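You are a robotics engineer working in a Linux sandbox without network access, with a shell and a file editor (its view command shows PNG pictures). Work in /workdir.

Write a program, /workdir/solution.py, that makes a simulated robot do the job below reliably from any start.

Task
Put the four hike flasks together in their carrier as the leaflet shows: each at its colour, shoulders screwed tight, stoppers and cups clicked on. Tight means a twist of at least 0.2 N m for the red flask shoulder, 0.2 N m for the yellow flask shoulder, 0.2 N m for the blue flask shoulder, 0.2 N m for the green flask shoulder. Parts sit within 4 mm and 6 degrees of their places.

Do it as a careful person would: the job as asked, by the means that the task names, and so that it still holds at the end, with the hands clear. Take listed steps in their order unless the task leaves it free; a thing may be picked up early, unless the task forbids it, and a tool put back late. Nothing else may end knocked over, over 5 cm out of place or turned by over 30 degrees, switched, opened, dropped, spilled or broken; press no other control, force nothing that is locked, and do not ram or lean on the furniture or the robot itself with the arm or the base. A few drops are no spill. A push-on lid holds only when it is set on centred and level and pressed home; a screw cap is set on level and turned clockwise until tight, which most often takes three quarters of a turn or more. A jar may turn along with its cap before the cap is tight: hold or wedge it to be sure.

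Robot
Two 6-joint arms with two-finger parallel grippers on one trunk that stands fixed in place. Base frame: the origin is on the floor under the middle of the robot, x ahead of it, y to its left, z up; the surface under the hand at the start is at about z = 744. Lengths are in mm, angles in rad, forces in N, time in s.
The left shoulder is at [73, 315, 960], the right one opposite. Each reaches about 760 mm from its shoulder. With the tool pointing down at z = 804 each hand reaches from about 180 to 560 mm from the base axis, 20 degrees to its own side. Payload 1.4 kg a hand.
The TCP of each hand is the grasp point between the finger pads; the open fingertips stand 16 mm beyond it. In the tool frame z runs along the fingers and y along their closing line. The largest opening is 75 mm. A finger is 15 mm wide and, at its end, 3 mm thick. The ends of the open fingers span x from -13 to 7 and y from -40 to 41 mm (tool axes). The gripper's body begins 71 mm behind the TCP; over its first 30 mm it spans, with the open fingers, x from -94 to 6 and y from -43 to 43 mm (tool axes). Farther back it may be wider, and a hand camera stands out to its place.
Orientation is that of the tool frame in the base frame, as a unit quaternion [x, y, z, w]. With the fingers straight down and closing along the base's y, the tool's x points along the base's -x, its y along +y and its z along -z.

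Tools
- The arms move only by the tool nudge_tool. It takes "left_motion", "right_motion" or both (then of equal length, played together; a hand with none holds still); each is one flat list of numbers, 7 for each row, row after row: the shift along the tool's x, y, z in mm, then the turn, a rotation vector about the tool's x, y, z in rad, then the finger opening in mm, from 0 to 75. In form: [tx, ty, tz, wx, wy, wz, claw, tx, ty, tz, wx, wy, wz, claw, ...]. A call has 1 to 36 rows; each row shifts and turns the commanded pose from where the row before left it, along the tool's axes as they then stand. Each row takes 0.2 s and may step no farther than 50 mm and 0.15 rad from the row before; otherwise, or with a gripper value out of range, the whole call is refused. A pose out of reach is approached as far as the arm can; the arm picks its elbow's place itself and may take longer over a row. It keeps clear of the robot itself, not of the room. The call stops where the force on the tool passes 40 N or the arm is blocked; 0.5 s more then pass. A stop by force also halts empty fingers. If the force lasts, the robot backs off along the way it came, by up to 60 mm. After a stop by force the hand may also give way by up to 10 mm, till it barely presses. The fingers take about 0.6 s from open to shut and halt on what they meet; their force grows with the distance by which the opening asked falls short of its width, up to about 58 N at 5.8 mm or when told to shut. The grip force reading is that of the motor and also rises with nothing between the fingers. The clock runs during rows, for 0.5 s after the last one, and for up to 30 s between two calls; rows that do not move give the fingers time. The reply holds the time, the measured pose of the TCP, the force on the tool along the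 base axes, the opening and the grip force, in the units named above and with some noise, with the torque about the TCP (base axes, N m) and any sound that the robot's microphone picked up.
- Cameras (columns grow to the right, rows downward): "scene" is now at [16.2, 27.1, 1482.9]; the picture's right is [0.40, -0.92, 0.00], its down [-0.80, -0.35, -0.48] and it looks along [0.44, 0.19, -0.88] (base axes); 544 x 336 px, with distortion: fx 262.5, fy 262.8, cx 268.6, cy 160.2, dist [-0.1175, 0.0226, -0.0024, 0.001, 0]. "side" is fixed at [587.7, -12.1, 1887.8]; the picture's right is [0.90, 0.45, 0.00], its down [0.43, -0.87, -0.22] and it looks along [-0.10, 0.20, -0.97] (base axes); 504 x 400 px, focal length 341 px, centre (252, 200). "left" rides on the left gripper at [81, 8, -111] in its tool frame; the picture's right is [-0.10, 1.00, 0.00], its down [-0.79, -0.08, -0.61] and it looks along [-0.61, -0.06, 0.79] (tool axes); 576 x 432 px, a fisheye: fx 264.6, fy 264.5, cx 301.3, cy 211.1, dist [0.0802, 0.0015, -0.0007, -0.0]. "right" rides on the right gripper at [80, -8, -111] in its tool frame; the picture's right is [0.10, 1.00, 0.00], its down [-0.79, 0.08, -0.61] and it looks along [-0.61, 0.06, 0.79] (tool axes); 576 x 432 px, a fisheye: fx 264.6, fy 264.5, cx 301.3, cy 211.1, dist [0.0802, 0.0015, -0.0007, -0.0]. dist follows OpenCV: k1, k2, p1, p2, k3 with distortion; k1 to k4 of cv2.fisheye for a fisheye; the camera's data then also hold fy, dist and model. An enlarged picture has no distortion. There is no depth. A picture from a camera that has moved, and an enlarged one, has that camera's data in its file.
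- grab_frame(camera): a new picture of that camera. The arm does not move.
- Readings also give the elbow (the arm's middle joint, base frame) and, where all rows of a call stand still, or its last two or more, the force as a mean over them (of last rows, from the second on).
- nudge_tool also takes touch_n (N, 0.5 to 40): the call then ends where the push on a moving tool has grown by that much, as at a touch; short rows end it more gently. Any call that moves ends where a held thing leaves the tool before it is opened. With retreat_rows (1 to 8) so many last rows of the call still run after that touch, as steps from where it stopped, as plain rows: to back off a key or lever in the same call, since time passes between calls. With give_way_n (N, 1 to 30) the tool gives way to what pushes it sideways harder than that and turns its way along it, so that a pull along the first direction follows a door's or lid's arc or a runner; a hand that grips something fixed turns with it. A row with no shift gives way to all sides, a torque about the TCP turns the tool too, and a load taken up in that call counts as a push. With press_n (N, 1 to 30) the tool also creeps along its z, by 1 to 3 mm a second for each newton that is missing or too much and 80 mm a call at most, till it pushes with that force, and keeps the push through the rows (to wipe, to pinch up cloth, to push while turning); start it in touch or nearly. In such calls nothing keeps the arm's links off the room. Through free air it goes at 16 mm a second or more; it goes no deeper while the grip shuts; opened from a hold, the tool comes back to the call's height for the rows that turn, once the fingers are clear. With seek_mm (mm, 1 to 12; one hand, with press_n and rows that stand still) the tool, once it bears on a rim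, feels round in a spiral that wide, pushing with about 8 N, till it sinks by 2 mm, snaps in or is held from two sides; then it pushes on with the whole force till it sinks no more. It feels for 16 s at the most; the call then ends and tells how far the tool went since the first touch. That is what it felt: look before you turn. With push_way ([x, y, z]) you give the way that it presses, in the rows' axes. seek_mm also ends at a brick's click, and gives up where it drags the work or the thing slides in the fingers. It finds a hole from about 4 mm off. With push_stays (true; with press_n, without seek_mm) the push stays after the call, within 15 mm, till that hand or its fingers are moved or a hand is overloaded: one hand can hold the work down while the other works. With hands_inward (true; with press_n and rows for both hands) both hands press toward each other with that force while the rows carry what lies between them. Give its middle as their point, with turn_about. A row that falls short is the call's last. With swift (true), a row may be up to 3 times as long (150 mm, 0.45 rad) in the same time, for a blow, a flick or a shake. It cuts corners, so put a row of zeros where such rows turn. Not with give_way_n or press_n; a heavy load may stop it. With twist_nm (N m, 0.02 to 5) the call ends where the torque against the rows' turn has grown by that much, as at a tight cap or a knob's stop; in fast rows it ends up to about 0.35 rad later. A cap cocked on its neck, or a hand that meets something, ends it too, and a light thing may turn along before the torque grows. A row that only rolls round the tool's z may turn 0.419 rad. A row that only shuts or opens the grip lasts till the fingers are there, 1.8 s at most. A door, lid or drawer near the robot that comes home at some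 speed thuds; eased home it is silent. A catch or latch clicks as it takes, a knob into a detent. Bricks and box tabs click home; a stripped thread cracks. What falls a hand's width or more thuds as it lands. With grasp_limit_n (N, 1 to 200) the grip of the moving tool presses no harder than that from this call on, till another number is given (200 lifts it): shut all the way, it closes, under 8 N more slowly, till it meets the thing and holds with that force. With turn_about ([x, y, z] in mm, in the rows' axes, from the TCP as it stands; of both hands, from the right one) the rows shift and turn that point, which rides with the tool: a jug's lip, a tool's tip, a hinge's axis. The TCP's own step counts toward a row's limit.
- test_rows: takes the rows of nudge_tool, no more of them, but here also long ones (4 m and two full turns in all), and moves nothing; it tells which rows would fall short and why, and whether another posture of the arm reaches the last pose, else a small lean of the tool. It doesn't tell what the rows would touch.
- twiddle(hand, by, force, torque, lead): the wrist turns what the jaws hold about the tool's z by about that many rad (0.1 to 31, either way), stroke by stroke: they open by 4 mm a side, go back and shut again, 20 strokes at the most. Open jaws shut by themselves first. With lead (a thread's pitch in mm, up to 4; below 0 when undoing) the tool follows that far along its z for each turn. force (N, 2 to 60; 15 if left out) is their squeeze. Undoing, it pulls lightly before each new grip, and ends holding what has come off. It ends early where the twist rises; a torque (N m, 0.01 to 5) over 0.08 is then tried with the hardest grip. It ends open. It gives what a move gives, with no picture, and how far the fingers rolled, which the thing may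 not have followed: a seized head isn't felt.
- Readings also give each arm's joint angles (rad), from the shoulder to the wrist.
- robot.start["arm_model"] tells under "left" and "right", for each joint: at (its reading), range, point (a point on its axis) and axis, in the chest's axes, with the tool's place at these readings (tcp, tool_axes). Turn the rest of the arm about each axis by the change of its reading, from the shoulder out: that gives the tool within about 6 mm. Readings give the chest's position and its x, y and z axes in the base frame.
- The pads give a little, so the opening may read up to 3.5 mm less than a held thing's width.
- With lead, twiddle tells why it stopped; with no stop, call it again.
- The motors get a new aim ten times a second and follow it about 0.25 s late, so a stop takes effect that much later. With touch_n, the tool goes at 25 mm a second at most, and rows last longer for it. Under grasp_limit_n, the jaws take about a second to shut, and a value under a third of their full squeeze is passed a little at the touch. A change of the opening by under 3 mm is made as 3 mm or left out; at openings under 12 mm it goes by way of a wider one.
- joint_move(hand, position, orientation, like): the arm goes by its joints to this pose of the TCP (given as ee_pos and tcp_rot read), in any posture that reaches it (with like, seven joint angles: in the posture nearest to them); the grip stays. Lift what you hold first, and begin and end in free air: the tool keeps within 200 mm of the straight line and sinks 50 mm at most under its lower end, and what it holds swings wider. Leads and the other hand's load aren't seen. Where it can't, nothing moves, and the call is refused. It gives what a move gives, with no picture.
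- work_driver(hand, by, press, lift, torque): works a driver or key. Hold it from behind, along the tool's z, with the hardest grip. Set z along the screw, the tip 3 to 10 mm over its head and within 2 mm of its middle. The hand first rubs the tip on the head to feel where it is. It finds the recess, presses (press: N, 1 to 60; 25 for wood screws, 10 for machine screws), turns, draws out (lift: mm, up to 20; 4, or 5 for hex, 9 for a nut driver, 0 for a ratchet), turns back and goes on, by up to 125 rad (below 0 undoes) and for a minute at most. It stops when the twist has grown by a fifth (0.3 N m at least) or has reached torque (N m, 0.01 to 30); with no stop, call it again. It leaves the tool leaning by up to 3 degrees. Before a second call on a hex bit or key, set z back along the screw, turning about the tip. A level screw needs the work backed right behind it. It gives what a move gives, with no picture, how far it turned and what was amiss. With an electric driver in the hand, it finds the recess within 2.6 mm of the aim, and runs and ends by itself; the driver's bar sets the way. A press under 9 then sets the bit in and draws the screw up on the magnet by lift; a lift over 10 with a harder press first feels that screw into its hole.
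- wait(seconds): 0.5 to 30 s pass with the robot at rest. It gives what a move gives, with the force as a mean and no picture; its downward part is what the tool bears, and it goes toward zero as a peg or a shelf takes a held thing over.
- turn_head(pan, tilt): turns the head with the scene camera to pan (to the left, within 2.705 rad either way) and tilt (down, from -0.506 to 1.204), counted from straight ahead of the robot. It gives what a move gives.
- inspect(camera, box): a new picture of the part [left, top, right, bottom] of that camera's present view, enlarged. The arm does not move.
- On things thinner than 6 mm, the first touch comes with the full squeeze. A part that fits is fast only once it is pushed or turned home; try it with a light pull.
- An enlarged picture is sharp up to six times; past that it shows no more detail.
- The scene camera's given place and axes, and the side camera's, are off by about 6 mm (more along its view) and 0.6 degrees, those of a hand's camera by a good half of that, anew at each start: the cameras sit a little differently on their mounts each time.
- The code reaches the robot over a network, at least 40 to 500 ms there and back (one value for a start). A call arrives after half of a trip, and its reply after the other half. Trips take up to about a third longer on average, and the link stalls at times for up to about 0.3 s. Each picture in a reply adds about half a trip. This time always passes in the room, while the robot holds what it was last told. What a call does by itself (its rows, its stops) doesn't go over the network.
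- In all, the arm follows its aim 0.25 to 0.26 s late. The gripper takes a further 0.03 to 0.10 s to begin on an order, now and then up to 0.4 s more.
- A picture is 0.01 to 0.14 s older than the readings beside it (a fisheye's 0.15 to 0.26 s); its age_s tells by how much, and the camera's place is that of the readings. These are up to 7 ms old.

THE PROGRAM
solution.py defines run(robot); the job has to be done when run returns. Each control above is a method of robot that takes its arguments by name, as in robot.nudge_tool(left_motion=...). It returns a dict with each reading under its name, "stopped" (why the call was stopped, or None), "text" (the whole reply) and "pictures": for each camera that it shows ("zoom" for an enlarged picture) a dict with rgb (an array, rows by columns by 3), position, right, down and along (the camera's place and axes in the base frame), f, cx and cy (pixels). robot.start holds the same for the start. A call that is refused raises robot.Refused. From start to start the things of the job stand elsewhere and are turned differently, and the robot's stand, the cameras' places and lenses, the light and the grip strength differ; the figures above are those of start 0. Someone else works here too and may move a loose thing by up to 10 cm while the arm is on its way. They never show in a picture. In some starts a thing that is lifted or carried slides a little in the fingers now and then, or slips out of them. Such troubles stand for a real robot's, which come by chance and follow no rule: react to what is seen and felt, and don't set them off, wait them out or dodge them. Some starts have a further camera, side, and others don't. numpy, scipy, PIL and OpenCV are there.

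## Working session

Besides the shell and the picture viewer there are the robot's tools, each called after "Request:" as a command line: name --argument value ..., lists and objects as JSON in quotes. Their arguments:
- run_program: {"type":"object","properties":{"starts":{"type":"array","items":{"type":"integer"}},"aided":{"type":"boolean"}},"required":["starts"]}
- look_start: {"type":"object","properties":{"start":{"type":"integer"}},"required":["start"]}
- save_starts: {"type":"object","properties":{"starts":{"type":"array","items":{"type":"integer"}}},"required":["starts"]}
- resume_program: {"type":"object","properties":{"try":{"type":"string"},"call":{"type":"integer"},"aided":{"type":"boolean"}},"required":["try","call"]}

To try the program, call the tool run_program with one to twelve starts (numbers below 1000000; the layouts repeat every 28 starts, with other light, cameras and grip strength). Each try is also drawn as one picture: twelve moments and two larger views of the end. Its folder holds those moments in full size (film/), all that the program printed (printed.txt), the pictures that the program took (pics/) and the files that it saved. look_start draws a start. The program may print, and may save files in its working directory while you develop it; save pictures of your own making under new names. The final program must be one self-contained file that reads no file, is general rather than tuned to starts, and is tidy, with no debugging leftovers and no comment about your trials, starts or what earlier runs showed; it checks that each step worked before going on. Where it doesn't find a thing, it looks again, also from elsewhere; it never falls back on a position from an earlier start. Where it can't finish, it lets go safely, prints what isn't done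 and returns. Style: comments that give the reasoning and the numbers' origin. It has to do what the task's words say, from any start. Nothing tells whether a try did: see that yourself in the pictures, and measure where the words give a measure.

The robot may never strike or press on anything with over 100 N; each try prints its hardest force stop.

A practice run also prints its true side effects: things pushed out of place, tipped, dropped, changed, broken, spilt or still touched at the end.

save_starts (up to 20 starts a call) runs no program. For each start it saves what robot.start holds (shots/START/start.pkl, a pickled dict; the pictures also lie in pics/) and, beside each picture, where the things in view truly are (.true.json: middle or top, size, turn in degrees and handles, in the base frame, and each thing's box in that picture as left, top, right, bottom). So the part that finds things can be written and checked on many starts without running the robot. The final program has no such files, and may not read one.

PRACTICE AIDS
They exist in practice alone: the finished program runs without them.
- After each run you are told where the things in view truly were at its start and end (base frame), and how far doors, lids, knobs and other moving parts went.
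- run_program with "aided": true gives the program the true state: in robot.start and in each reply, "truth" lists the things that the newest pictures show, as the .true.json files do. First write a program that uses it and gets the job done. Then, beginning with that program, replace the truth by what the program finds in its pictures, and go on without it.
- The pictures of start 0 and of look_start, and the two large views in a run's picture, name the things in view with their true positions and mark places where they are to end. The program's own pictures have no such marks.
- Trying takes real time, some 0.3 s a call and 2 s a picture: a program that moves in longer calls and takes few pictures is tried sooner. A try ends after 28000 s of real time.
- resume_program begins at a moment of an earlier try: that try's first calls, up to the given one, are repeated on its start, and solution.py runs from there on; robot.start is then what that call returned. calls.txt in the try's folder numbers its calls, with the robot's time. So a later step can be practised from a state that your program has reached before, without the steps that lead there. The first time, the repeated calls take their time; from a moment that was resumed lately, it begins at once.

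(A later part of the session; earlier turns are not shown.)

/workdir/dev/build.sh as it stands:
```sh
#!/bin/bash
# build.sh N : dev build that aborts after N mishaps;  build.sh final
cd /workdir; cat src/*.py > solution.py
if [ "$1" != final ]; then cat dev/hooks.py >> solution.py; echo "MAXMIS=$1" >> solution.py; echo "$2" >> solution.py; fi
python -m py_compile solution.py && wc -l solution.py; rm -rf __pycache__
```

```bash
cd /workdir; cat src/e_arm.py; cat dev/hooks.py
```

```text
# ---------------------------------------------------------------------------- moving an arm

# Measured on the arms: each joint is a spring toward its aim, and dry friction leaves it short
# of that aim by an angle that hardly depends on anything but the way it came.
STIFFNESS = np.array([80, 80, 80, 10, 10, 10]) * 1e3   # N mm per rad
FRICTION = np.array([5.3, 17, 19, 18, 11.5, 11.3]) * 1e-3
SHAKE = FRICTION * (1, 1, -1, 1, 1, 1)  # so all joints slide, but the TCP hardly moves
MOST_LEAD = 0.68  # rad: if the tool ends 0.7 rad off its aim, the robot takes it for blocked
ROW_SHIFT, ROW_TURN, ROWS_PER_CALL = 47.0, 0.14, 36     # just within what nudge_tool takes
OPEN = 75.0
PAD = np.array([-1.0, 0.0, 9.0])  # where parts are held: at any tilt the fingers end 8 mm lower


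class Mishap(Exception):
    """A step did not work out. It can be tried again after a new look."""


def step_between(pose, goal):
    """The shift and turn from one pose to another, in the axes of the first."""
    step = inverse(pose) @ goal
    return np.r_[step[:3, 3], rotation_vector(step[:3, :3])]


def in_rows(step):
    return max(np.linalg.norm(step[:3]) / ROW_SHIFT, np.linalg.norm(step[3:]) / ROW_TURN)


class Arm:
    """Steers one arm by its joints, making up for their friction and softness."""

    def __init__(self, rig, hand):
        self.rig, self.hand, self.side = rig, hand, hand.side
        self.aim, self.opening, self.parked = None, OPEN, False
        self.sag = np.zeros(6)  # how far the joints hang from their aim, friction apart

    def stuck(self, reason):
        self.aim, self.sag = None, np.zeros(6)
        return Mishap(f"the {self.side} arm {reason}")

    def anchor(self):
        """Rows count from the robot's aim, which it does not tell: so give it a known one."""
        self.aim = np.clip(self.hand.q + self.sag, JOINT_MIN, JOINT_MAX)
        pose = forward(self.side, self.aim)[0]
        self.rig.call("joint_move", hand=self.side, position=pose[:3, 3].tolist(),
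                      orientation=Rotation.from_matrix(pose[:3, :3]).as_quat().tolist())

    def play(self, aims, **options):
        """Send the joints through these aims, a row for each unless that is too far."""
        if self.aim is None:
            self.anchor()
        rows, waiting = [], list(np.clip(aims, JOINT_MIN, JOINT_MAX))
        while waiting:
            step = step_between(forward(self.side, self.aim)[0], forward(self.side, waiting[0])[0])
            if in_rows(step) > 1:
                waiting.insert(0, self.aim + (waiting[0] - self.aim) / np.ceil(in_rows(step)))
            else:
                rows.append([*step, self.opening])
                self.aim = waiting.pop(0)
        for first in range(0, len(rows), ROWS_PER_CALL):
            options[self.side + "_motion"] = np.ravel(rows[first:first + ROWS_PER_CALL]).tolist()
            reply = self.rig.call("nudge_tool", **options)
            if reply["stopped"]:
                raise self.stuck(reply["stopped"])
            if "would meet" in reply["text"]:
                raise self.stuck("would meet the robot")

    def timed(self, path, speed):
        """Rows along a path of joint angles, easing in and out. Speed is a share of the most."""
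        poses = [forward(self.side, q)[0] for q in path]
        run = np.cumsum([0] + [in_rows(step_between(*pair)) + 1e-9
                               for pair in zip(poses, poses[1:])])
        count = int(run[-1] * np.pi / 2 / speed) + 2
        at = run[-1] * (1 - np.cos(np.linspace(0, np.pi, count + 1))) / 2
        return np.array([np.interp(at, run, angles) for angles in np.transpose(path)]).T

    def joints_for(self, pose):
        q, room = self.hand.joints_for(pose)
        if room < -0.03:
            raise Mishap(f"the {self.side} arm does not reach {pose[:3, 3].round()}")
        return q

    def give(self, q):
        """How far the aim must lead the joints for the pads to push down with one newton."""
        truly = q + self.hand.error()
        pads = carry(forward(self.side, truly)[0], PAD)
        return -jacobian(self.side, truly, pads)[2] / STIFFNESS

    def follow(self, path, speed=0.9, force=0):
        """Move along the path, aiming ahead of each joint by its friction. Meanwhile push down
        with this force, or with as much of it as a stretched arm can keep up."""
        lean = self.give(path[-1]) @ forward(self.side, path[-1])[1]
        force = min(force, MOST_LEAD / np.linalg.norm(lean))
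        rows = self.timed([self.hand.q, *path], speed)
        ways = np.clip(np.diff(rows, axis=0) / 2e-4, -1, 1)
        aims = [q + self.sag + force * self.give(q) + way * FRICTION
                for q, way in zip(rows[1:], ways)]
        self.play(aims if force else aims + aims[-1:] * 2)

    def line(self, goal, speed=0.3):
        start = self.hand.pose()
        step = step_between(start, goal)
        self.follow([self.joints_for(start @ frame(rotation(part[3:]), part[:3]))
                     for part in np.linspace(step / 6, step, 6)], speed)

    def shake(self, goal, rows=0, strength=1.9, then=()):
        """Shift the aim to the goal in so many rows while shaking the joints loose. The shaking
        then dies away, which leaves them where springs and load balance, as if without friction."""
        start = self.hand.q + self.sag if self.aim is None else self.aim
        aims = [*np.linspace(start, goal, rows + 1)[1:], *[goal] * 12]
        sizes = [strength] * rows + list(np.linspace(strength, 0.6, 12))
        self.play([aim + size * SHAKE * (-1) ** ((i - rows) // 2 % 2)
                   for i, (aim, size) in enumerate(zip(aims, sizes))] + [goal, goal, *then])

    def settle(self, pose, sideways, height):
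        """Come to rest at the pose. A stretched arm ends each shake some millimetres off by
        chance, so after four of them the tolerances widen, by up to 2.5 mm."""
        q = self.joints_for(pose)
        for count in range(9):
            share, slack = max(0.9 - 0.2 * count, 0.4), max(count - 3, 0) / 2
            self.shake(q + self.sag)
            self.sag = np.clip(self.sag + share * (q - self.hand.q), -2 * FRICTION, 2 * FRICTION)
            if self.is_at(pose, sideways + slack, height + slack):
                return
        raise self.stuck(f"does not get to {pose[:3, 3].round()}")

    def is_at(self, pose, sideways, height):
        miss = pose[:3, 3] - self.hand.pose()[:3, 3]
        return np.linalg.norm(miss[:2]) < sideways and abs(miss[2]) < height

    def push(self, force, strength=1.0):
        """Push straight down from where the hand is. A hard push eases off to 15 N within the
        call, as a stretched arm would end too far off its aim."""
        rest, give = self.hand.q + self.sag, self.give(self.hand.q)
        self.shake(rest + force * give, 2, strength, [rest + 15 * give] if force > 15 else [])

    def relax(self):
        """Take all push and twist off, so that the hand does not jump when it lets go."""
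        rest = self.hand.q + self.sag
        self.play(np.linspace(rest if self.aim is None else self.aim, rest, 4)[[1, 2, 3, 3]])

    def fingers(self, opening):
        self.opening = opening
        self.play([self.hand.q + self.sag if self.aim is None else self.aim] * 4)

    def back_out(self):
        """Open a little and draw straight up; by plain rows if the arm cannot be steered here."""
        self.opening = min(self.hand.width + 20, OPEN) if self.opening == 0 else self.opening
        try:
            self.fingers(self.opening)
            self.line(shifted(self.hand.pose(), 40 * UP))
        except Mishap:
            rows = [[*rise * self.hand.pose()[2, :3], 0, 0, 0, self.opening]
                    for rise in [0] * 4 + [8] * 5]
            self.aim = None
            self.rig.call("nudge_tool", **{self.side + "_motion": np.ravel(rows).tolist()})


class Rig:
    """The robot, with the world kept up to date on all that it reads."""

    def __init__(self, robot):
        self.robot, self.world, self.heard = robot, World(), ""
        self.arms = [Arm(self, self.world.hands[side]) for side in ("right", "left")]
        self.take(robot.start)

    def take(self, reply):
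        self.reply = reply
        for side, hand in self.world.hands.items():
            turn = Rotation.from_quat(reply[side + "_tcp_rot"]).as_matrix()
            # The pose is read more finely than the joint angles, so they are taken from it.
            hand.read(backward(side, frame(turn, reply[side + "_ee_pos"]))[0],
                      reply[side + "_width"])

    def call(self, control, **arguments):
        try:
            reply = getattr(self.robot, control)(**arguments)
        except self.robot.Refused as refusal:
            for arm in self.arms:
                arm.aim = None
            raise Mishap(f"the robot refused {control}: {refusal}") from refusal
        self.heard += "".join(line for line in reply["text"].splitlines() if "heard" in line)
        if "left_ee_pos" in reply:
            self.take(reply)
        return reply

    def go(self, arm, goal):
        path = Room(arm.hand, max(arm.opening, arm.hand.width)).route(arm.hand.q, goal)
        arm.aim, arm.parked = None, False  # over many rows the aim drifts, so anchor it anew
        arm.follow(path)
        if not arm.is_at(arm.hand.pose_at(goal), 20, 30):
            raise arm.stuck("fell short of its goal")

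    def park(self, arm):
        if not arm.parked:
            self.go(arm, PARKED[arm.side])
            arm.parked = True

    def travel(self, arm, pose):
        """Bring a hand to a pose in free air. The other arm makes way first."""
        for other in self.arms:
            if other is not arm:
                self.park(other)
        self.go(arm, arm.joints_for(pose))




# ===== dev hooks
import pickle,time,builtins,os
np.set_printoptions(precision=1,suppress=True,linewidth=200)
_F=open('log.txt','w'); _S=dict(job=None,truth=None,n=0,pic=0,mishaps=0,t0=time.time(),last={}); _SNAP=[]
def _log(*a):
    r=_S['job'].rig.reply if _S['job'] else {'t':0}
    builtins.print('%d/%.0f'%(_S['n'],r['t']),*a,file=_F,flush=True)
def print(*a):
    _log(*a)
    if str(a[0]).startswith('Mishap'):
        _S['mishaps']+=1
        if _S['mishaps']>MAXMIS: raise SystemError('too many mishaps')
def _true(th):
    c=[t for t in _S['truth'] or [] if t['name'].endswith(th.kind) and (th.colour not in COLOURS or t['name'].startswith(th.colour))]
    if not c: return None
    t=min(c,key=lambda t:np.linalg.norm(t['centre']-th.middle()))
    return t if th.kind!='stopper' or np.linalg.norm(t['centre']-th.middle())<25 else None
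def _err(th):
    t=_true(th)
    return '%s est%s %s tilt %.1f'%(th,th.middle().round(),'err%s'%(th.middle()-t['centre']) if t else '',np.degrees(np.arccos(min(1,th.pose()[2,2]))))+('/%s'%t['tilt'] if t else '')
def _wrap(cls,name,before=None,after=None):
    f=getattr(cls,name)
    def g(*a,**k):
        if before: before(*a,**k)
        r=f(*a,**k)
        if after: after(r,*a,**k)
        return r
    setattr(cls,name,g)
def _call(r,rig,control,**k):
    _S['n']+=1
    if time.time()-_S['t0']>MAXREAL: raise SystemError('too long')
    if r.get('truth'):
        _S['truth']=r['truth']; busy=_S.get('part')
        for i,t in enumerate(r['truth']):
            key=(i,t['name']); o=_S['last'].get(key)
            if o is not None and np.linalg.norm(np.subtract(o,t['centre']))>4 and not (busy and t['name'].endswith(busy.kind) and (busy.colour=='grey' or t['name'].startswith(busy.colour)) and isinstance(busy.parent,Hand)): _log('  TRUE MOVE',key,o,'->',t['centre'],t['tilt'])
            _S['last'][key]=t['centre']
    x=[l for l in r['text'].split('\n') if l and not l.startswith(tuple(a+b for a in('left_','right_') for b in('ee_pos','tcp_rot','wrist_force','torque','width','grip_force','joint','elbow'))+('chest','head','t:','left joints','right joints','left_mean','right_mean'))]
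    if x and control not in('grab_frame','inspect','wait') and not all('mean' in l or 'so far' in l for l in x): _log('  TEXT',control,x,*([r[a+'_wrist_force'] for a in('left','right')] if r.get('stopped') else []))
_wrap(Rig,'call',after=_call)
_wrap(Job,'__init__',after=lambda r,j,*a:_S.update(job=j))
def _review(M,sight,pic,cam):
    im=pic.rgb[...,::-1].copy(); w=sight.world
    for th,m in M.items():
        o=m.outline
        if m.visible and len(o.pixels):
            for u,v in o.pixels: im[int(round(v)),int(round(u))]=(255,255,255) if m.good else (0,255,255)
            cv2.putText(im,'%.0f'%(100*m.score),tuple(o.pixels.mean(0).astype(int)),0,.35,(255,255,0),1)
    cv2.putText(im,str(_S['n']),(4,14),0,.5,(255,255,255),1); cv2.imwrite('v%04d.jpg'%_S['n'],im,[1,90])
    _SNAP.append(dict(n=_S['n'],cam=cam.pose(),data={k:v for k,v in pic.data.items() if k!='rgb'},table=w.table.pose()[2,3],things=[(t.pose(),type(t.parent).__name__) for t in [w.carrier,w.leaflet]+w.parts],hands={s:(h.q,h.error(),h.shift(),h.width) for s,h in w.hands.items()},truth=_S['truth'],side=cam.parent and cam.parent.side))
    _log('  look %d/%d'%(sum(m.good for m in M.values()),sum(m.visible for m in M.values())),*['%s:%.2f%s'%(t,m.score,'GONE'*int(m.gone)) for t,m in M.items() if m.gone or isinstance(t.parent,Hand)],*[_err(t) for t in M if t is _S.get('part')])
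_wrap(Sight,'review',after=_review)
def _move(j,m,f): _S['part']=m.part; _S['flask']=f; _log('MOVE',m.part,'->',f.colour if m.final else m.place[:3,3],m.arm.side,'tilt %.1f cost %.1f'%(np.arccos(-m.tool[2,2]),m.cost),'real %.0f'%(time.time()-_S['t0']))
def _rel(part,f):
    t=_true(part); c=_true(f.carrier)
    if not t or not c: return ''
    w=np.array(c['centre'])-20*UP+about(2,np.radians(c['yaw']))@WELLS[f.colour]
    if f.parts: w[:2]=_true(f.parts[0])['centre'][:2]
    return 'TRUE rel well %s tilt %s'%(np.array(t['centre'])-part.shape.middle-w,t['tilt'])
_wrap(Job,'carry_out',before=_move,after=lambda r,j,m,f:_log('DONE',m.part,_rel(m.part,f) if m.final else _err(m.part)))
_wrap(Job,'close_on',after=lambda r,j,a,p:_log('  closed',a.hand.width,'pad in part',carry(inverse(p.pose())@a.hand.pose(),PAD),_err(p)))
_wrap(Job,'line_up',after=lambda r,j,a,p,*k:_log('  lined',p.kind,_rel(p,_S['flask'])))
_wrap(Job,'insert',after=lambda r,j,a,p,f:_log('  inserted',np.round(f.miss(p),1),_rel(p,f)))
_wrap(Arm,'settle',before=lambda *a:_S.update(n0=_S['n']),after=lambda r,a,p,*k:_log('  settle x%d'%(_S['n']-_S['n0']),a.hand.pose()[:3,3]-p[:3,3],(a.sag*1e3).round()))
_wrap(Arm,'push',after=lambda r,a,f,*k,**kk:k or _log('  push',f,np.round(_S['flask'].miss(_S['part']),1),_rel(_S['part'],_S['flask'])))
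def _tw(r,j,a,*k):
    j.sight.picture(a.side); T={t['name']:t for t in _S['truth']}; c=_S['flask'].colour
    if c+' flask shoulder' in T:
        x,y,z=T[c+' flask shoulder'],T[c+' flask case'],T['flask carrier']; _log('   rel',(x['yaw']-y['yaw'])%360,'T %.2f'%r,'case',y['yaw'],y['tilt'],'carrier',z['centre'],z['yaw'],z['tilt'],j.rig.reply[a.side+'_wrist_force'],j.rig.reply[a.side+'_torque'])
def _acc(m):
    if isinstance(m.thing.parent,Hand) and m.thing.kind!='gripper' and m.spread[3:,3:].trace()>.008: _log('  SLID',m.thing,np.round(m.moved[:3],1),np.degrees(m.moved[3:]),round(m.score,2))
_wrap(Match,'accept',before=_acc)
_EV=[]
_wrap(World,'fit_views',after=lambda e,w,p,v:_EV.append((round(e,2),round(np.degrees(np.arccos(np.clip(p.pose()[2,2],-1,1)))),p.pose()[:3,2])))
def _judge(r,w,p,g,v,l):
    A=sorted(_EV,key=lambda a:-a[0]); A=[a for k,a in enumerate(A) if all(a[2]@b[2]<.95 for b in A[:k])][:3]; _EV.clear()
    if 1: _log('  FREE',len(g),len(v),_err(p) if p.parent else '%s not found'%p,*['%s/%s'%a[:2] for a in A] if p.parent else '')
    if g and g[-1][1] is RESTING:
        pickle.dump(dict(snap=_SNAP[-1],part=w.parts.index(p),guesses=g,views=[(x.picture.data,x.picture.cast,x.eye,[P for _,P in x.hands]) for x in v]),open('close%04d.pkl'%_S['n'],'wb'))
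_wrap(World,'judge',after=_judge)
def only(*cs): _wrap(Job,'__init__',after=lambda r,j,*a:setattr(j,'flasks',[f for f in j.flasks if f.colour in cs]))
def _bodies(j):
    w=j.world; return [w.table,w.head,w.carrier,w.leaflet]+w.parts+[b for h in w.hands.values() for b in(h,h.camera,h.gripper)]
def _save(j,*a):
    B=_bodies(j); ix=lambda b:B.index(b) if b else None
    pickle.dump(dict(n=_S['n'],x=j.world.state,P=j.world.covariance,B=[(ix(b.parent),b.local,b.pivot) for b in B],F=[[ix(p) for p in f.parts] for f in j.flasks],A=[(a.aim,a.opening,a.parked,a.sag) for a in j.rig.arms],C=[ix(c) for c in j.sight.calibrated],E=j.table_edges),open('state%04d.pkl'%_S['n'],'wb'))
def _load(j):
    d=pickle.load(open(RESUME,'rb')); B=_bodies(j); j.world.state,j.world.covariance=d['x'],d['P']; _S['n']=d['n']
    for b,(p,l,v) in zip(B,d['B']): b.parent,b.local,b.pivot=(None if p is None else B[p]),l,v
    for f,p in zip(j.flasks,d['F']): f.parts=[B[i] for i in p]
    for a,v in zip(j.rig.arms,d['A']): a.aim,a.opening,a.parked,a.sag=v
    j.sight.calibrated={B[i] for i in d['C']}; j.table_edges=d['E']
_wrap(Job,'choose',before=_save)
RESUME=None; _survey=Job.survey
Job.survey=lambda j,e:_load(j) if RESUME else _survey(j,e)
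def upto(kind):
    def b(j,k,e):
        if list(STEPS).index(k)>list(STEPS).index(kind): raise SystemError('enough')
    _wrap(Job,'fit_one',before=b)
def drops(**chance):
    "dev only: open the fingers in mid-travel"
    seen=set(); rnd=[]
    def arm_it(j,arm,part,flask,place,final):
        if not rnd: rnd.append(np.random.default_rng(int(abs(sum(j.rig.robot.start['left_ee_pos'])+7*sum(j.rig.robot.start['right_ee_pos']))*10)+SEED))
        if part not in seen:
            seen.add(part)
            if rnd[0].random()<chance.get(part.kind,0): _S['drop']=(arm.side+'_motion',rnd[0].uniform(.15,.6))
    _wrap(Job,'carry_to',before=arm_it)
    f=Rig.call
    def call(rig,control,**k):
        d=_S.get('drop')
        if d and d[0] in k:
            _S['drop']=None; R=np.reshape(k[d[0]],(-1,7)); n=int(len(R)*d[1]); R=R[:n+2]; R[n:,6]=75; k[d[0]]=R.ravel().tolist()
            r=f(rig,control,**k); _log('  FORCED DROP',_S['part'],_S['part'].middle()); return dict(r,stopped='dropped it')
        return f(rig,control,**k)
    Rig.call=call
def neighbours():
    "dev only: plan as if the other wells were filled"
    def a(r,room,hand,*k):
        p=_S.get('part')
        if _S['job'] and _S['job'].flasks[0].due() in('shoulder','stopper','cup'):
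            for c in COLOURS:
                if c not in [f.colour for f in _S['job'].flasks]:
                    for kind in('case','shoulder'): room.solids.append((SHAPES[kind],inverse(Flask(hand.world,c).place(STEPS[kind].seat))))
    _wrap(Room,'__init__',after=a)
_follow=Arm.follow
def _fol(a,path,speed=.9,force=0):
    q0=a.hand.q; P0=a.hand.pose()
    try: _follow(a,path,speed,force)
    finally:
        if force>10:
            r=a.rig.reply
            with np.printoptions(precision=2): _log('  HARD',force,'q0',q0,'goal',path[-1]-q0,'went',a.hand.q-q0,'lead',force*a.give(path[-1]),'pad',carry(a.hand.pose(),PAD)-carry(P0,PAD),'turn',rotation_vector(a.hand.pose()[:3,:3]@P0[:3,:3].T),r[a.side+'_wrist_force'],r[a.side+'_torque'])
Arm.follow=_fol
SEED=0; MAXREAL=2200
_run=run
def run(robot):
    if 'scene' not in robot.start['pictures']: robot.start['pictures'].update(robot.grab_frame(camera='scene')['pictures'])
    try: _run(robot)
    except SystemError as e: builtins.print(e)
    finally:
        pickle.dump(_SNAP,open('snap.pkl','wb')); j=_S['job']
        builtins.print([len(f.parts) for f in j.flasks],'mishaps',_S['mishaps'],'real %.0f'%(time.time()-_S['t0']),'cpu %.0f'%time.process_time(),'MB',__import__('resource').getrusage(0).ru_maxrss//1024,os.environ.get('OMP_NUM_THREADS'),os.environ.get('OPENBLAS_NUM_THREADS'),cv2.getNumThreads())
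def flip_once():
    done=[]
    def a(r,s,p,*k):
        if p.kind=='case' and p.parent and not done:
            done.append(1); p.local=p.local@frame(about(0,np.pi),2*p.shape.middle); _log('FORCED FLIP')
    _wrap(Sight,'examine',after=a)
def prefilled(n):
    "dev only: the first n kinds are in the flasks already"
    def a(r,s,pic):
        j=_S['job']; w=j.world
        if w.carrier.parent and not j.flasks[0].parts:
            for k in list(STEPS)[:n]:
                for f in j.flasks: f.add(next(p for p in w.parts if p.kind==k and not p.parent and p.colour in(f.colour,'grey')))
    _wrap(Sight,'search_landmarks',after=a); fit=Job.fit_one
    Job.fit_one=lambda j,k,e:fit(j,k,e) if any(f.due()==k for f in j.flasks) else None
    def up(j,e):
        for arm in j.rig.arms:
            if arm.hand.pose()[2,3]<1000 and arm.hand.pose()[0,3]>400 and abs(arm.hand.pose()[1,3])<500: arm.line(shifted(arm.hand.pose(),(-50,0,70)))
    _wrap(Job,'survey',before=up)
def watch_clicks():
    def a(r,arm,f,*k,**kk):
        if k or kk: return
        j=_S['job']; rep=arm.rig.reply; fl=_S['flask']; T=[_true(p) for p in fl.parts]
        _log('   F',rep[arm.side+'_wrist_force'],rep[arm.side+'_torque'],'w',rep[arm.side+'_width'],[(t['centre'],t['tilt']) for t in T if t])
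        if f in(12,34): cv2.imwrite('c%04d.jpg'%_S['n'],j.sight.picture(arm.side,[200,60,400,240])['rgb'][...,::-1])
    _wrap(Arm,'push',after=a)
```

```bash
cd /workdir; dev/build.sh final; cp solution.py /tmp/final_v4.py; rm -rf /tmp/src_v4; cp -r src /tmp/src_v4; diff /tmp/final_v3.py solution.py; df -h /workdir | tail -1; du -sh runs
```

```text
2096 solution.py
1656c1656
< TIGHT = 0.28     # N m: the 0.2 that are asked for, and twice the scatter of the reading
---
> TIGHT = 0.25     # N m: the 0.2 that are asked for, plus the scatter of the reading
1808c1808,1809
<         part.doubt(SLIDE if matches[part].good else 2.5 * SLIDE)
---
>         # However far a part slides along its axis, its sides still match: half of its outline.
>         part.doubt(SLIDE if matches[part].score > 0.65 else 2.5 * SLIDE)
1953c1954,1955
<             flask.drags.append(self.twist_on(arm, part.middle()))
---
>             if flask.turned < THREAD:
>                 flask.drags.append(self.twist_on(arm, part.middle()))
1955c1957
<             if flask.turned > THREAD and tighten() > TIGHT and (torque := tighten()) > TIGHT:
---
>             elif tighten() > TIGHT and (torque := tighten()) > TIGHT:
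/dev/vda        252G   13G   69G  16% /
11G	runs
```

Request:
run_program --starts '[215,218,222,224,229]'

```text
start 215: the program ran to its end; ended at 3441 s after 1346 calls; force stops 0; side effects: none; picture: runs/061_start215/film.png
truly, at the start (base frame, mm): flask carrier middle [642.0, 168.0, 767.0], turned 98.0 degrees; red flask case middle [735.0, 553.0, 809.0], turned 115.0 degrees; flask liner middle [524.0, -225.0, 820.0], turned 28.0 degrees; yellow flask case middle [501.0, 334.0, 809.0], turned 10.0 degrees; flask liner middle [691.0, -200.0, 820.0], turned 72.0 degrees; blue flask case middle [497.0, 485.0, 809.0], turned -123.0 degrees; flask liner middle [699.0, -313.0, 820.0], turned -155.0 degrees; green flask case middle [601.0, 484.0, 809.0], turned -123.0 degrees; flask liner middle [488.0, -13.0, 820.0], turned -139.0 degrees; red flask shoulder middle [359.0, 408.0, 767.0], turned -84.0 degrees; flask stopper middle [482.0, 257.0, 762.0], turned -92.0 degrees; red flask cup middle [452.0, -328.0, 770.0], turned 55.0 degrees; yellow flask shoulder middle [358.0, 231.0, 767.0], turned -1.0 degrees; flask stopper middle [461.0, 203.0, 762.0], turned 121.0 degrees; yellow flask cup middle [372.0, -127.0, 770.0], turned -134.0 degrees; blue flask shoulder middle [467.0, 584.0, 767.0], turned -98.0 degrees
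truly, at the end (base frame, mm): flask carrier middle [642.0, 168.0, 767.0], turned 98.0 degrees; red flask case middle [647.0, 47.0, 816.0], turned 54.0 degrees; flask liner middle [635.0, 127.0, 832.0], turned -82.0 degrees; yellow flask case middle [636.0, 127.0, 816.0], turned -109.0 degrees; flask liner middle [627.0, 205.0, 832.0], turned 32.0 degrees; blue flask case middle [626.0, 205.0, 816.0], turned 106.0 degrees; flask liner middle [616.0, 285.0, 832.0], turned 167.0 degrees; green flask case middle [617.0, 285.0, 816.0], turned 59.0 degrees; flask liner middle [646.0, 47.0, 832.0], turned -177.0 degrees; red flask shoulder middle [647.0, 47.0, 887.0], turned 162.0 degrees; flask stopper middle [635.0, 127.0, 906.0], turned -99.0 degrees; red flask cup middle [647.0, 47.0, 908.0], turned 92.0 degrees; yellow flask shoulder middle [636.0, 127.0, 887.0], turned -116.0 degrees; flask stopper middle [646.0, 47.0, 906.0], turned 111.0 degrees; yellow flask cup middle [636.0, 127.0, 908.0], turned -81.0 degrees; blue flask shoulder middle [626.0, 205.0, 887.0], turned 114.0 degrees
The red shoulder is tightened with 0.37 N m.
The yellow shoulder is tightened with 0.45 N m.
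The green shoulder is tightened with 0.41 N m.
The blue shoulder is tightened with 0.54 N m.
The red flask is done.
The yellow flask is done.
The blue flask is done.
The green flask is done.

start 218: the program ran to its end; ended at 2456 s after 999 calls; force stops 0; side effects: none; picture: runs/061_start218/film.png
truly, at the start (base frame, mm): flask carrier middle [543.0, 215.0, 763.0], turned -96.0 degrees; red flask case middle [577.0, 437.0, 805.0], turned -125.0 degrees; flask liner middle [653.0, 128.0, 816.0], turned 68.0 degrees; yellow flask case middle [564.0, 562.0, 805.0], turned -63.0 degrees; flask liner middle [581.0, -231.0, 816.0], turned -126.0 degrees; blue flask case middle [538.0, 749.0, 805.0], turned -108.0 degrees; flask liner middle [468.0, -61.0, 816.0], turned -164.0 degrees; green flask case middle [694.0, 666.0, 805.0], turned -8.0 degrees; flask liner middle [576.0, -56.0, 816.0], turned 76.0 degrees; red flask shoulder middle [423.0, 545.0, 763.0], turned -178.0 degrees; flask stopper middle [453.0, 372.0, 758.0], turned -105.0 degrees; red flask cup middle [251.0, -133.0, 766.0], turned 144.0 degrees; yellow flask shoulder middle [375.0, 301.0, 763.0], turned -96.0 degrees; flask stopper middle [445.0, 283.0, 758.0], turned -81.0 degrees; yellow flask cup middle [371.0, 52.0, 766.0], turned -91.0 degrees; blue flask shoulder middle [371.0, 698.0, 763.0], turned -66.0 degrees
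truly, at the end (base frame, mm): flask carrier middle [543.0, 215.0, 763.0], turned -96.0 degrees; red flask case middle [565.0, 334.0, 812.0], turned 27.0 degrees; flask liner middle [564.0, 334.0, 828.0], turned -89.0 degrees; yellow flask case middle [556.0, 254.0, 812.0], turned 105.0 degrees; flask liner middle [556.0, 254.0, 828.0], turned 122.0 degrees; blue flask case middle [548.0, 175.0, 812.0], turned 43.0 degrees; flask liner middle [538.0, 96.0, 828.0], turned 39.0 degrees; green flask case middle [539.0, 95.0, 812.0], turned 173.0 degrees; flask liner middle [548.0, 176.0, 828.0], turned -119.0 degrees; red flask shoulder middle [565.0, 334.0, 883.0], turned -43.0 degrees; flask stopper middle [548.0, 176.0, 902.0], turned -121.0 degrees; red flask cup middle [565.0, 334.0, 904.0], turned -94.0 degrees; yellow flask shoulder middle [556.0, 254.0, 883.0], turned 33.0 degrees; flask stopper middle [564.0, 334.0, 902.0], turned -52.0 degrees; yellow flask cup middle [556.0, 254.0, 904.0], turned -27.0 degrees; blue flask shoulder middle [548.0, 175.0, 883.0], turned 28.0 degrees
The red shoulder is tightened with 0.58 N m.
The blue shoulder is tightened with 0.50 N m.
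The yellow shoulder is tightened with 0.51 N m.
The green shoulder is tightened with 0.44 N m.
The red flask is done.
The yellow flask is done.
The blue flask is done.
The green flask is done.

start 222: the program ran to its end; ended at 3565 s after 1384 calls; force stops 0; side effects: none; picture: runs/061_start222/film.png
truly, at the start (base frame, mm): flask carrier middle [621.0, 172.0, 763.0], turned -105.0 degrees; red flask case middle [613.0, 413.0, 805.0], turned 103.0 degrees; flask liner middle [480.0, -93.0, 816.0], turned 6.0 degrees; yellow flask case middle [718.0, 475.0, 805.0], turned 109.0 degrees; flask liner middle [595.0, -226.0, 816.0], turned -30.0 degrees; blue flask case middle [548.0, 627.0, 805.0], turned -170.0 degrees; flask liner middle [559.0, -86.0, 816.0], turned 93.0 degrees; green flask case middle [520.0, 442.0, 805.0], turned 17.0 degrees; flask liner middle [507.0, -287.0, 816.0], turned 11.0 degrees; red flask shoulder middle [370.0, 438.0, 763.0], turned -86.0 degrees; flask stopper middle [496.0, 301.0, 758.0], turned -87.0 degrees; red flask cup middle [402.0, -280.0, 766.0], turned 125.0 degrees; yellow flask shoulder middle [367.0, 220.0, 763.0], turned 140.0 degrees; flask stopper middle [489.0, 206.0, 758.0], turned 32.0 degrees; yellow flask cup middle [349.0, -137.0, 766.0], turned 25.0 degrees; blue flask shoulder middle [409.0, 571.0, 763.0], turned 127.0 degrees
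truly, at the end (base frame, mm): flask carrier middle [621.0, 172.0, 763.0], turned -105.0 degrees; red flask case middle [662.0, 285.0, 812.0], turned -11.0 degrees; flask liner middle [661.0, 284.0, 828.0], turned -61.0 degrees; yellow flask case middle [640.0, 208.0, 812.0], turned -79.0 degrees; flask liner middle [619.0, 130.0, 828.0], turned -71.0 degrees; blue flask case middle [619.0, 131.0, 812.0], turned 4.0 degrees; flask liner middle [599.0, 54.0, 828.0], turned -12.0 degrees; green flask case middle [599.0, 54.0, 812.0], turned -144.0 degrees; flask liner middle [640.0, 207.0, 828.0], turned -57.0 degrees; red flask shoulder middle [662.0, 285.0, 883.0], turned 139.0 degrees; flask stopper middle [661.0, 284.0, 902.0], turned -85.0 degrees; red flask cup middle [662.0, 285.0, 904.0], turned 169.0 degrees; yellow flask shoulder middle [640.0, 208.0, 883.0], turned 11.0 degrees; flask stopper middle [599.0, 54.0, 902.0], turned 25.0 degrees; yellow flask cup middle [640.0, 208.0, 904.0], turned 68.0 degrees; blue flask shoulder middle [619.0, 131.0, 883.0], turned -37.0 degrees
Mishap: the left arm does not reach [727. 472. 884.].
The blue shoulder is tightened with 0.58 N m.
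The red shoulder is tightened with 0.52 N m.
The yellow shoulder is tightened with 0.45 N m.
The green shoulder is tightened with 0.50 N m.
Mishap: the stopper does not go into the green flask.
The red flask is done.
The yellow flask is done.
The blue flask is done.
The green flask is done.

start 224: the program ran to its end; ended at 2338 s after 895 calls; force stops 0; side effects: none; picture: runs/061_start224/film.png
truly, at the start (base frame, mm): flask carrier middle [492.0, 189.0, 758.0], turned -88.0 degrees; red flask case middle [518.0, 518.0, 800.0], turned 1.0 degrees; flask liner middle [502.0, -258.0, 811.0], turned 17.0 degrees; yellow flask case middle [533.0, 414.0, 800.0], turned 107.0 degrees; flask liner middle [607.0, 141.0, 811.0], turned 63.0 degrees; blue flask case middle [328.0, 557.0, 800.0], turned -89.0 degrees; flask liner middle [491.0, -172.0, 811.0], turned -16.0 degrees; green flask case middle [625.0, 663.0, 800.0], turned 148.0 degrees; flask liner middle [509.0, -71.0, 811.0], turned -71.0 degrees; red flask shoulder middle [311.0, 469.0, 758.0], turned -5.0 degrees; flask stopper middle [426.0, 406.0, 753.0], turned 69.0 degrees; red flask cup middle [332.0, -217.0, 761.0], turned -93.0 degrees; yellow flask shoulder middle [275.0, 269.0, 758.0], turned 17.0 degrees; flask stopper middle [365.0, 265.0, 753.0], turned -75.0 degrees; yellow flask cup middle [307.0, -98.0, 761.0], turned 30.0 degrees; blue flask shoulder middle [236.0, 580.0, 758.0], turned -11.0 degrees
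truly, at the end (base frame, mm): flask carrier middle [492.0, 189.0, 758.0], turned -88.0 degrees; red flask case middle [497.0, 310.0, 807.0], turned 168.0 degrees; flask liner middle [497.0, 310.0, 823.0], turned -133.0 degrees; yellow flask case middle [500.0, 230.0, 807.0], turned 164.0 degrees; flask liner middle [505.0, 70.0, 823.0], turned -65.0 degrees; blue flask case middle [503.0, 148.0, 807.0], turned -12.0 degrees; flask liner middle [500.0, 231.0, 823.0], turned 158.0 degrees; green flask case middle [506.0, 70.0, 807.0], turned 19.0 degrees; flask liner middle [503.0, 148.0, 823.0], turned 83.0 degrees; red flask shoulder middle [497.0, 310.0, 878.0], turned 71.0 degrees; flask stopper middle [497.0, 310.0, 897.0], turned 14.0 degrees; red flask cup middle [497.0, 310.0, 898.0], turned -96.0 degrees; yellow flask shoulder middle [500.0, 230.0, 878.0], turned -144.0 degrees; yellow flask cup middle [500.0, 230.0, 898.0], turned 32.0 degrees; blue flask shoulder middle [503.0, 148.0, 878.0], turned 86.0 degrees; flask stopper middle [500.0, 231.0, 897.0], turned -112.0 degrees
Mishap: the red shoulder is no longer where it was.
The red shoulder is tightened with 0.47 N m.
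The blue shoulder is tightened with 0.39 N m.
The yellow shoulder is tightened with 0.44 N m.
The green shoulder is tightened with 0.47 N m.
The red flask is done.
The yellow flask is done.
The blue flask is done.
The green flask is done.

start 229: the program ran to its end; ended at 2611 s after 1030 calls; force stops 0; side effects: none; picture: runs/061_start229/film.png
truly, at the start (base frame, mm): flask carrier middle [587.0, 303.0, 751.0], turned 72.0 degrees; red flask case middle [470.0, 572.0, 793.0], turned -8.0 degrees; flask liner middle [516.0, -152.0, 804.0], turned 174.0 degrees; yellow flask case middle [614.0, 540.0, 793.0], turned -147.0 degrees; flask liner middle [477.0, 7.0, 804.0], turned -3.0 degrees; blue flask case middle [568.0, 652.0, 793.0], turned 88.0 degrees; flask liner middle [444.0, -76.0, 804.0], turned -176.0 degrees; green flask case middle [527.0, 790.0, 793.0], turned -39.0 degrees; flask liner middle [697.0, -3.0, 804.0], turned 15.0 degrees; red flask shoulder middle [356.0, 546.0, 751.0], turned -27.0 degrees; flask stopper middle [437.0, 368.0, 746.0], turned -90.0 degrees; red flask cup middle [388.0, -162.0, 754.0], turned -114.0 degrees; yellow flask shoulder middle [366.0, 314.0, 751.0], turned 102.0 degrees; flask stopper middle [434.0, 312.0, 746.0], turned -81.0 degrees; yellow flask cup middle [358.0, -4.0, 754.0], turned -57.0 degrees; blue flask shoulder middle [373.0, 679.0, 751.0], turned -126.0 degrees
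truly, at the end (base frame, mm): flask carrier middle [587.0, 303.0, 751.0], turned 72.0 degrees; red flask case middle [540.0, 191.0, 800.0], turned 103.0 degrees; flask liner middle [566.0, 268.0, 816.0], turned 108.0 degrees; yellow flask case middle [565.0, 269.0, 800.0], turned 92.0 degrees; flask liner middle [615.0, 420.0, 816.0], turned -54.0 degrees; blue flask case middle [589.0, 345.0, 800.0], turned -50.0 degrees; flask liner middle [588.0, 345.0, 816.0], turned 130.0 degrees; green flask case middle [615.0, 421.0, 800.0], turned 159.0 degrees; flask liner middle [540.0, 191.0, 816.0], turned -158.0 degrees; red flask shoulder middle [540.0, 191.0, 871.0], turned 84.0 degrees; flask stopper middle [588.0, 345.0, 890.0], turned -143.0 degrees; red flask cup middle [540.0, 191.0, 892.0], turned -46.0 degrees; yellow flask shoulder middle [565.0, 269.0, 871.0], turned -41.0 degrees; flask stopper middle [566.0, 268.0, 890.0], turned -43.0 degrees; yellow flask cup middle [565.0, 269.0, 892.0], turned 27.0 degrees; blue flask shoulder middle [589.0, 345.0, 871.0], turned 76.0 degrees
Mishap: the left arm fell short of its goal.
The red shoulder is tightened with 0.57 N m.
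The yellow shoulder is tightened with 0.47 N m.
The blue shoulder is tightened with 0.59 N m.
The green shoulder is tightened with 0.44 N m.
Mishap: the stopper did not click.
Mishap: the stopper did not click.
The red flask is done.
The yellow flask is done.
The blue flask is done.
The green flask is done.
```

```bash
cd /workdir; ls runs/061_start215 runs/061_start215/film; ls runs/061_start215/pics | tail -5
```

```text
runs/061_start215:
calls.txt
film
film.png
pics
printed.txt
solution.py

runs/061_start215/film:
00_0s.png
01_100s.png
02_166s.png
03_335s.png
04_523s.png
05_902s.png
06_1118s.png
07_1529s.png
08_1890s.png
09_2582s.png
10_3017s.png
11_3441s.png
976_left.png
984_left.json
984_left.png
994_left.json
994_left.png
```

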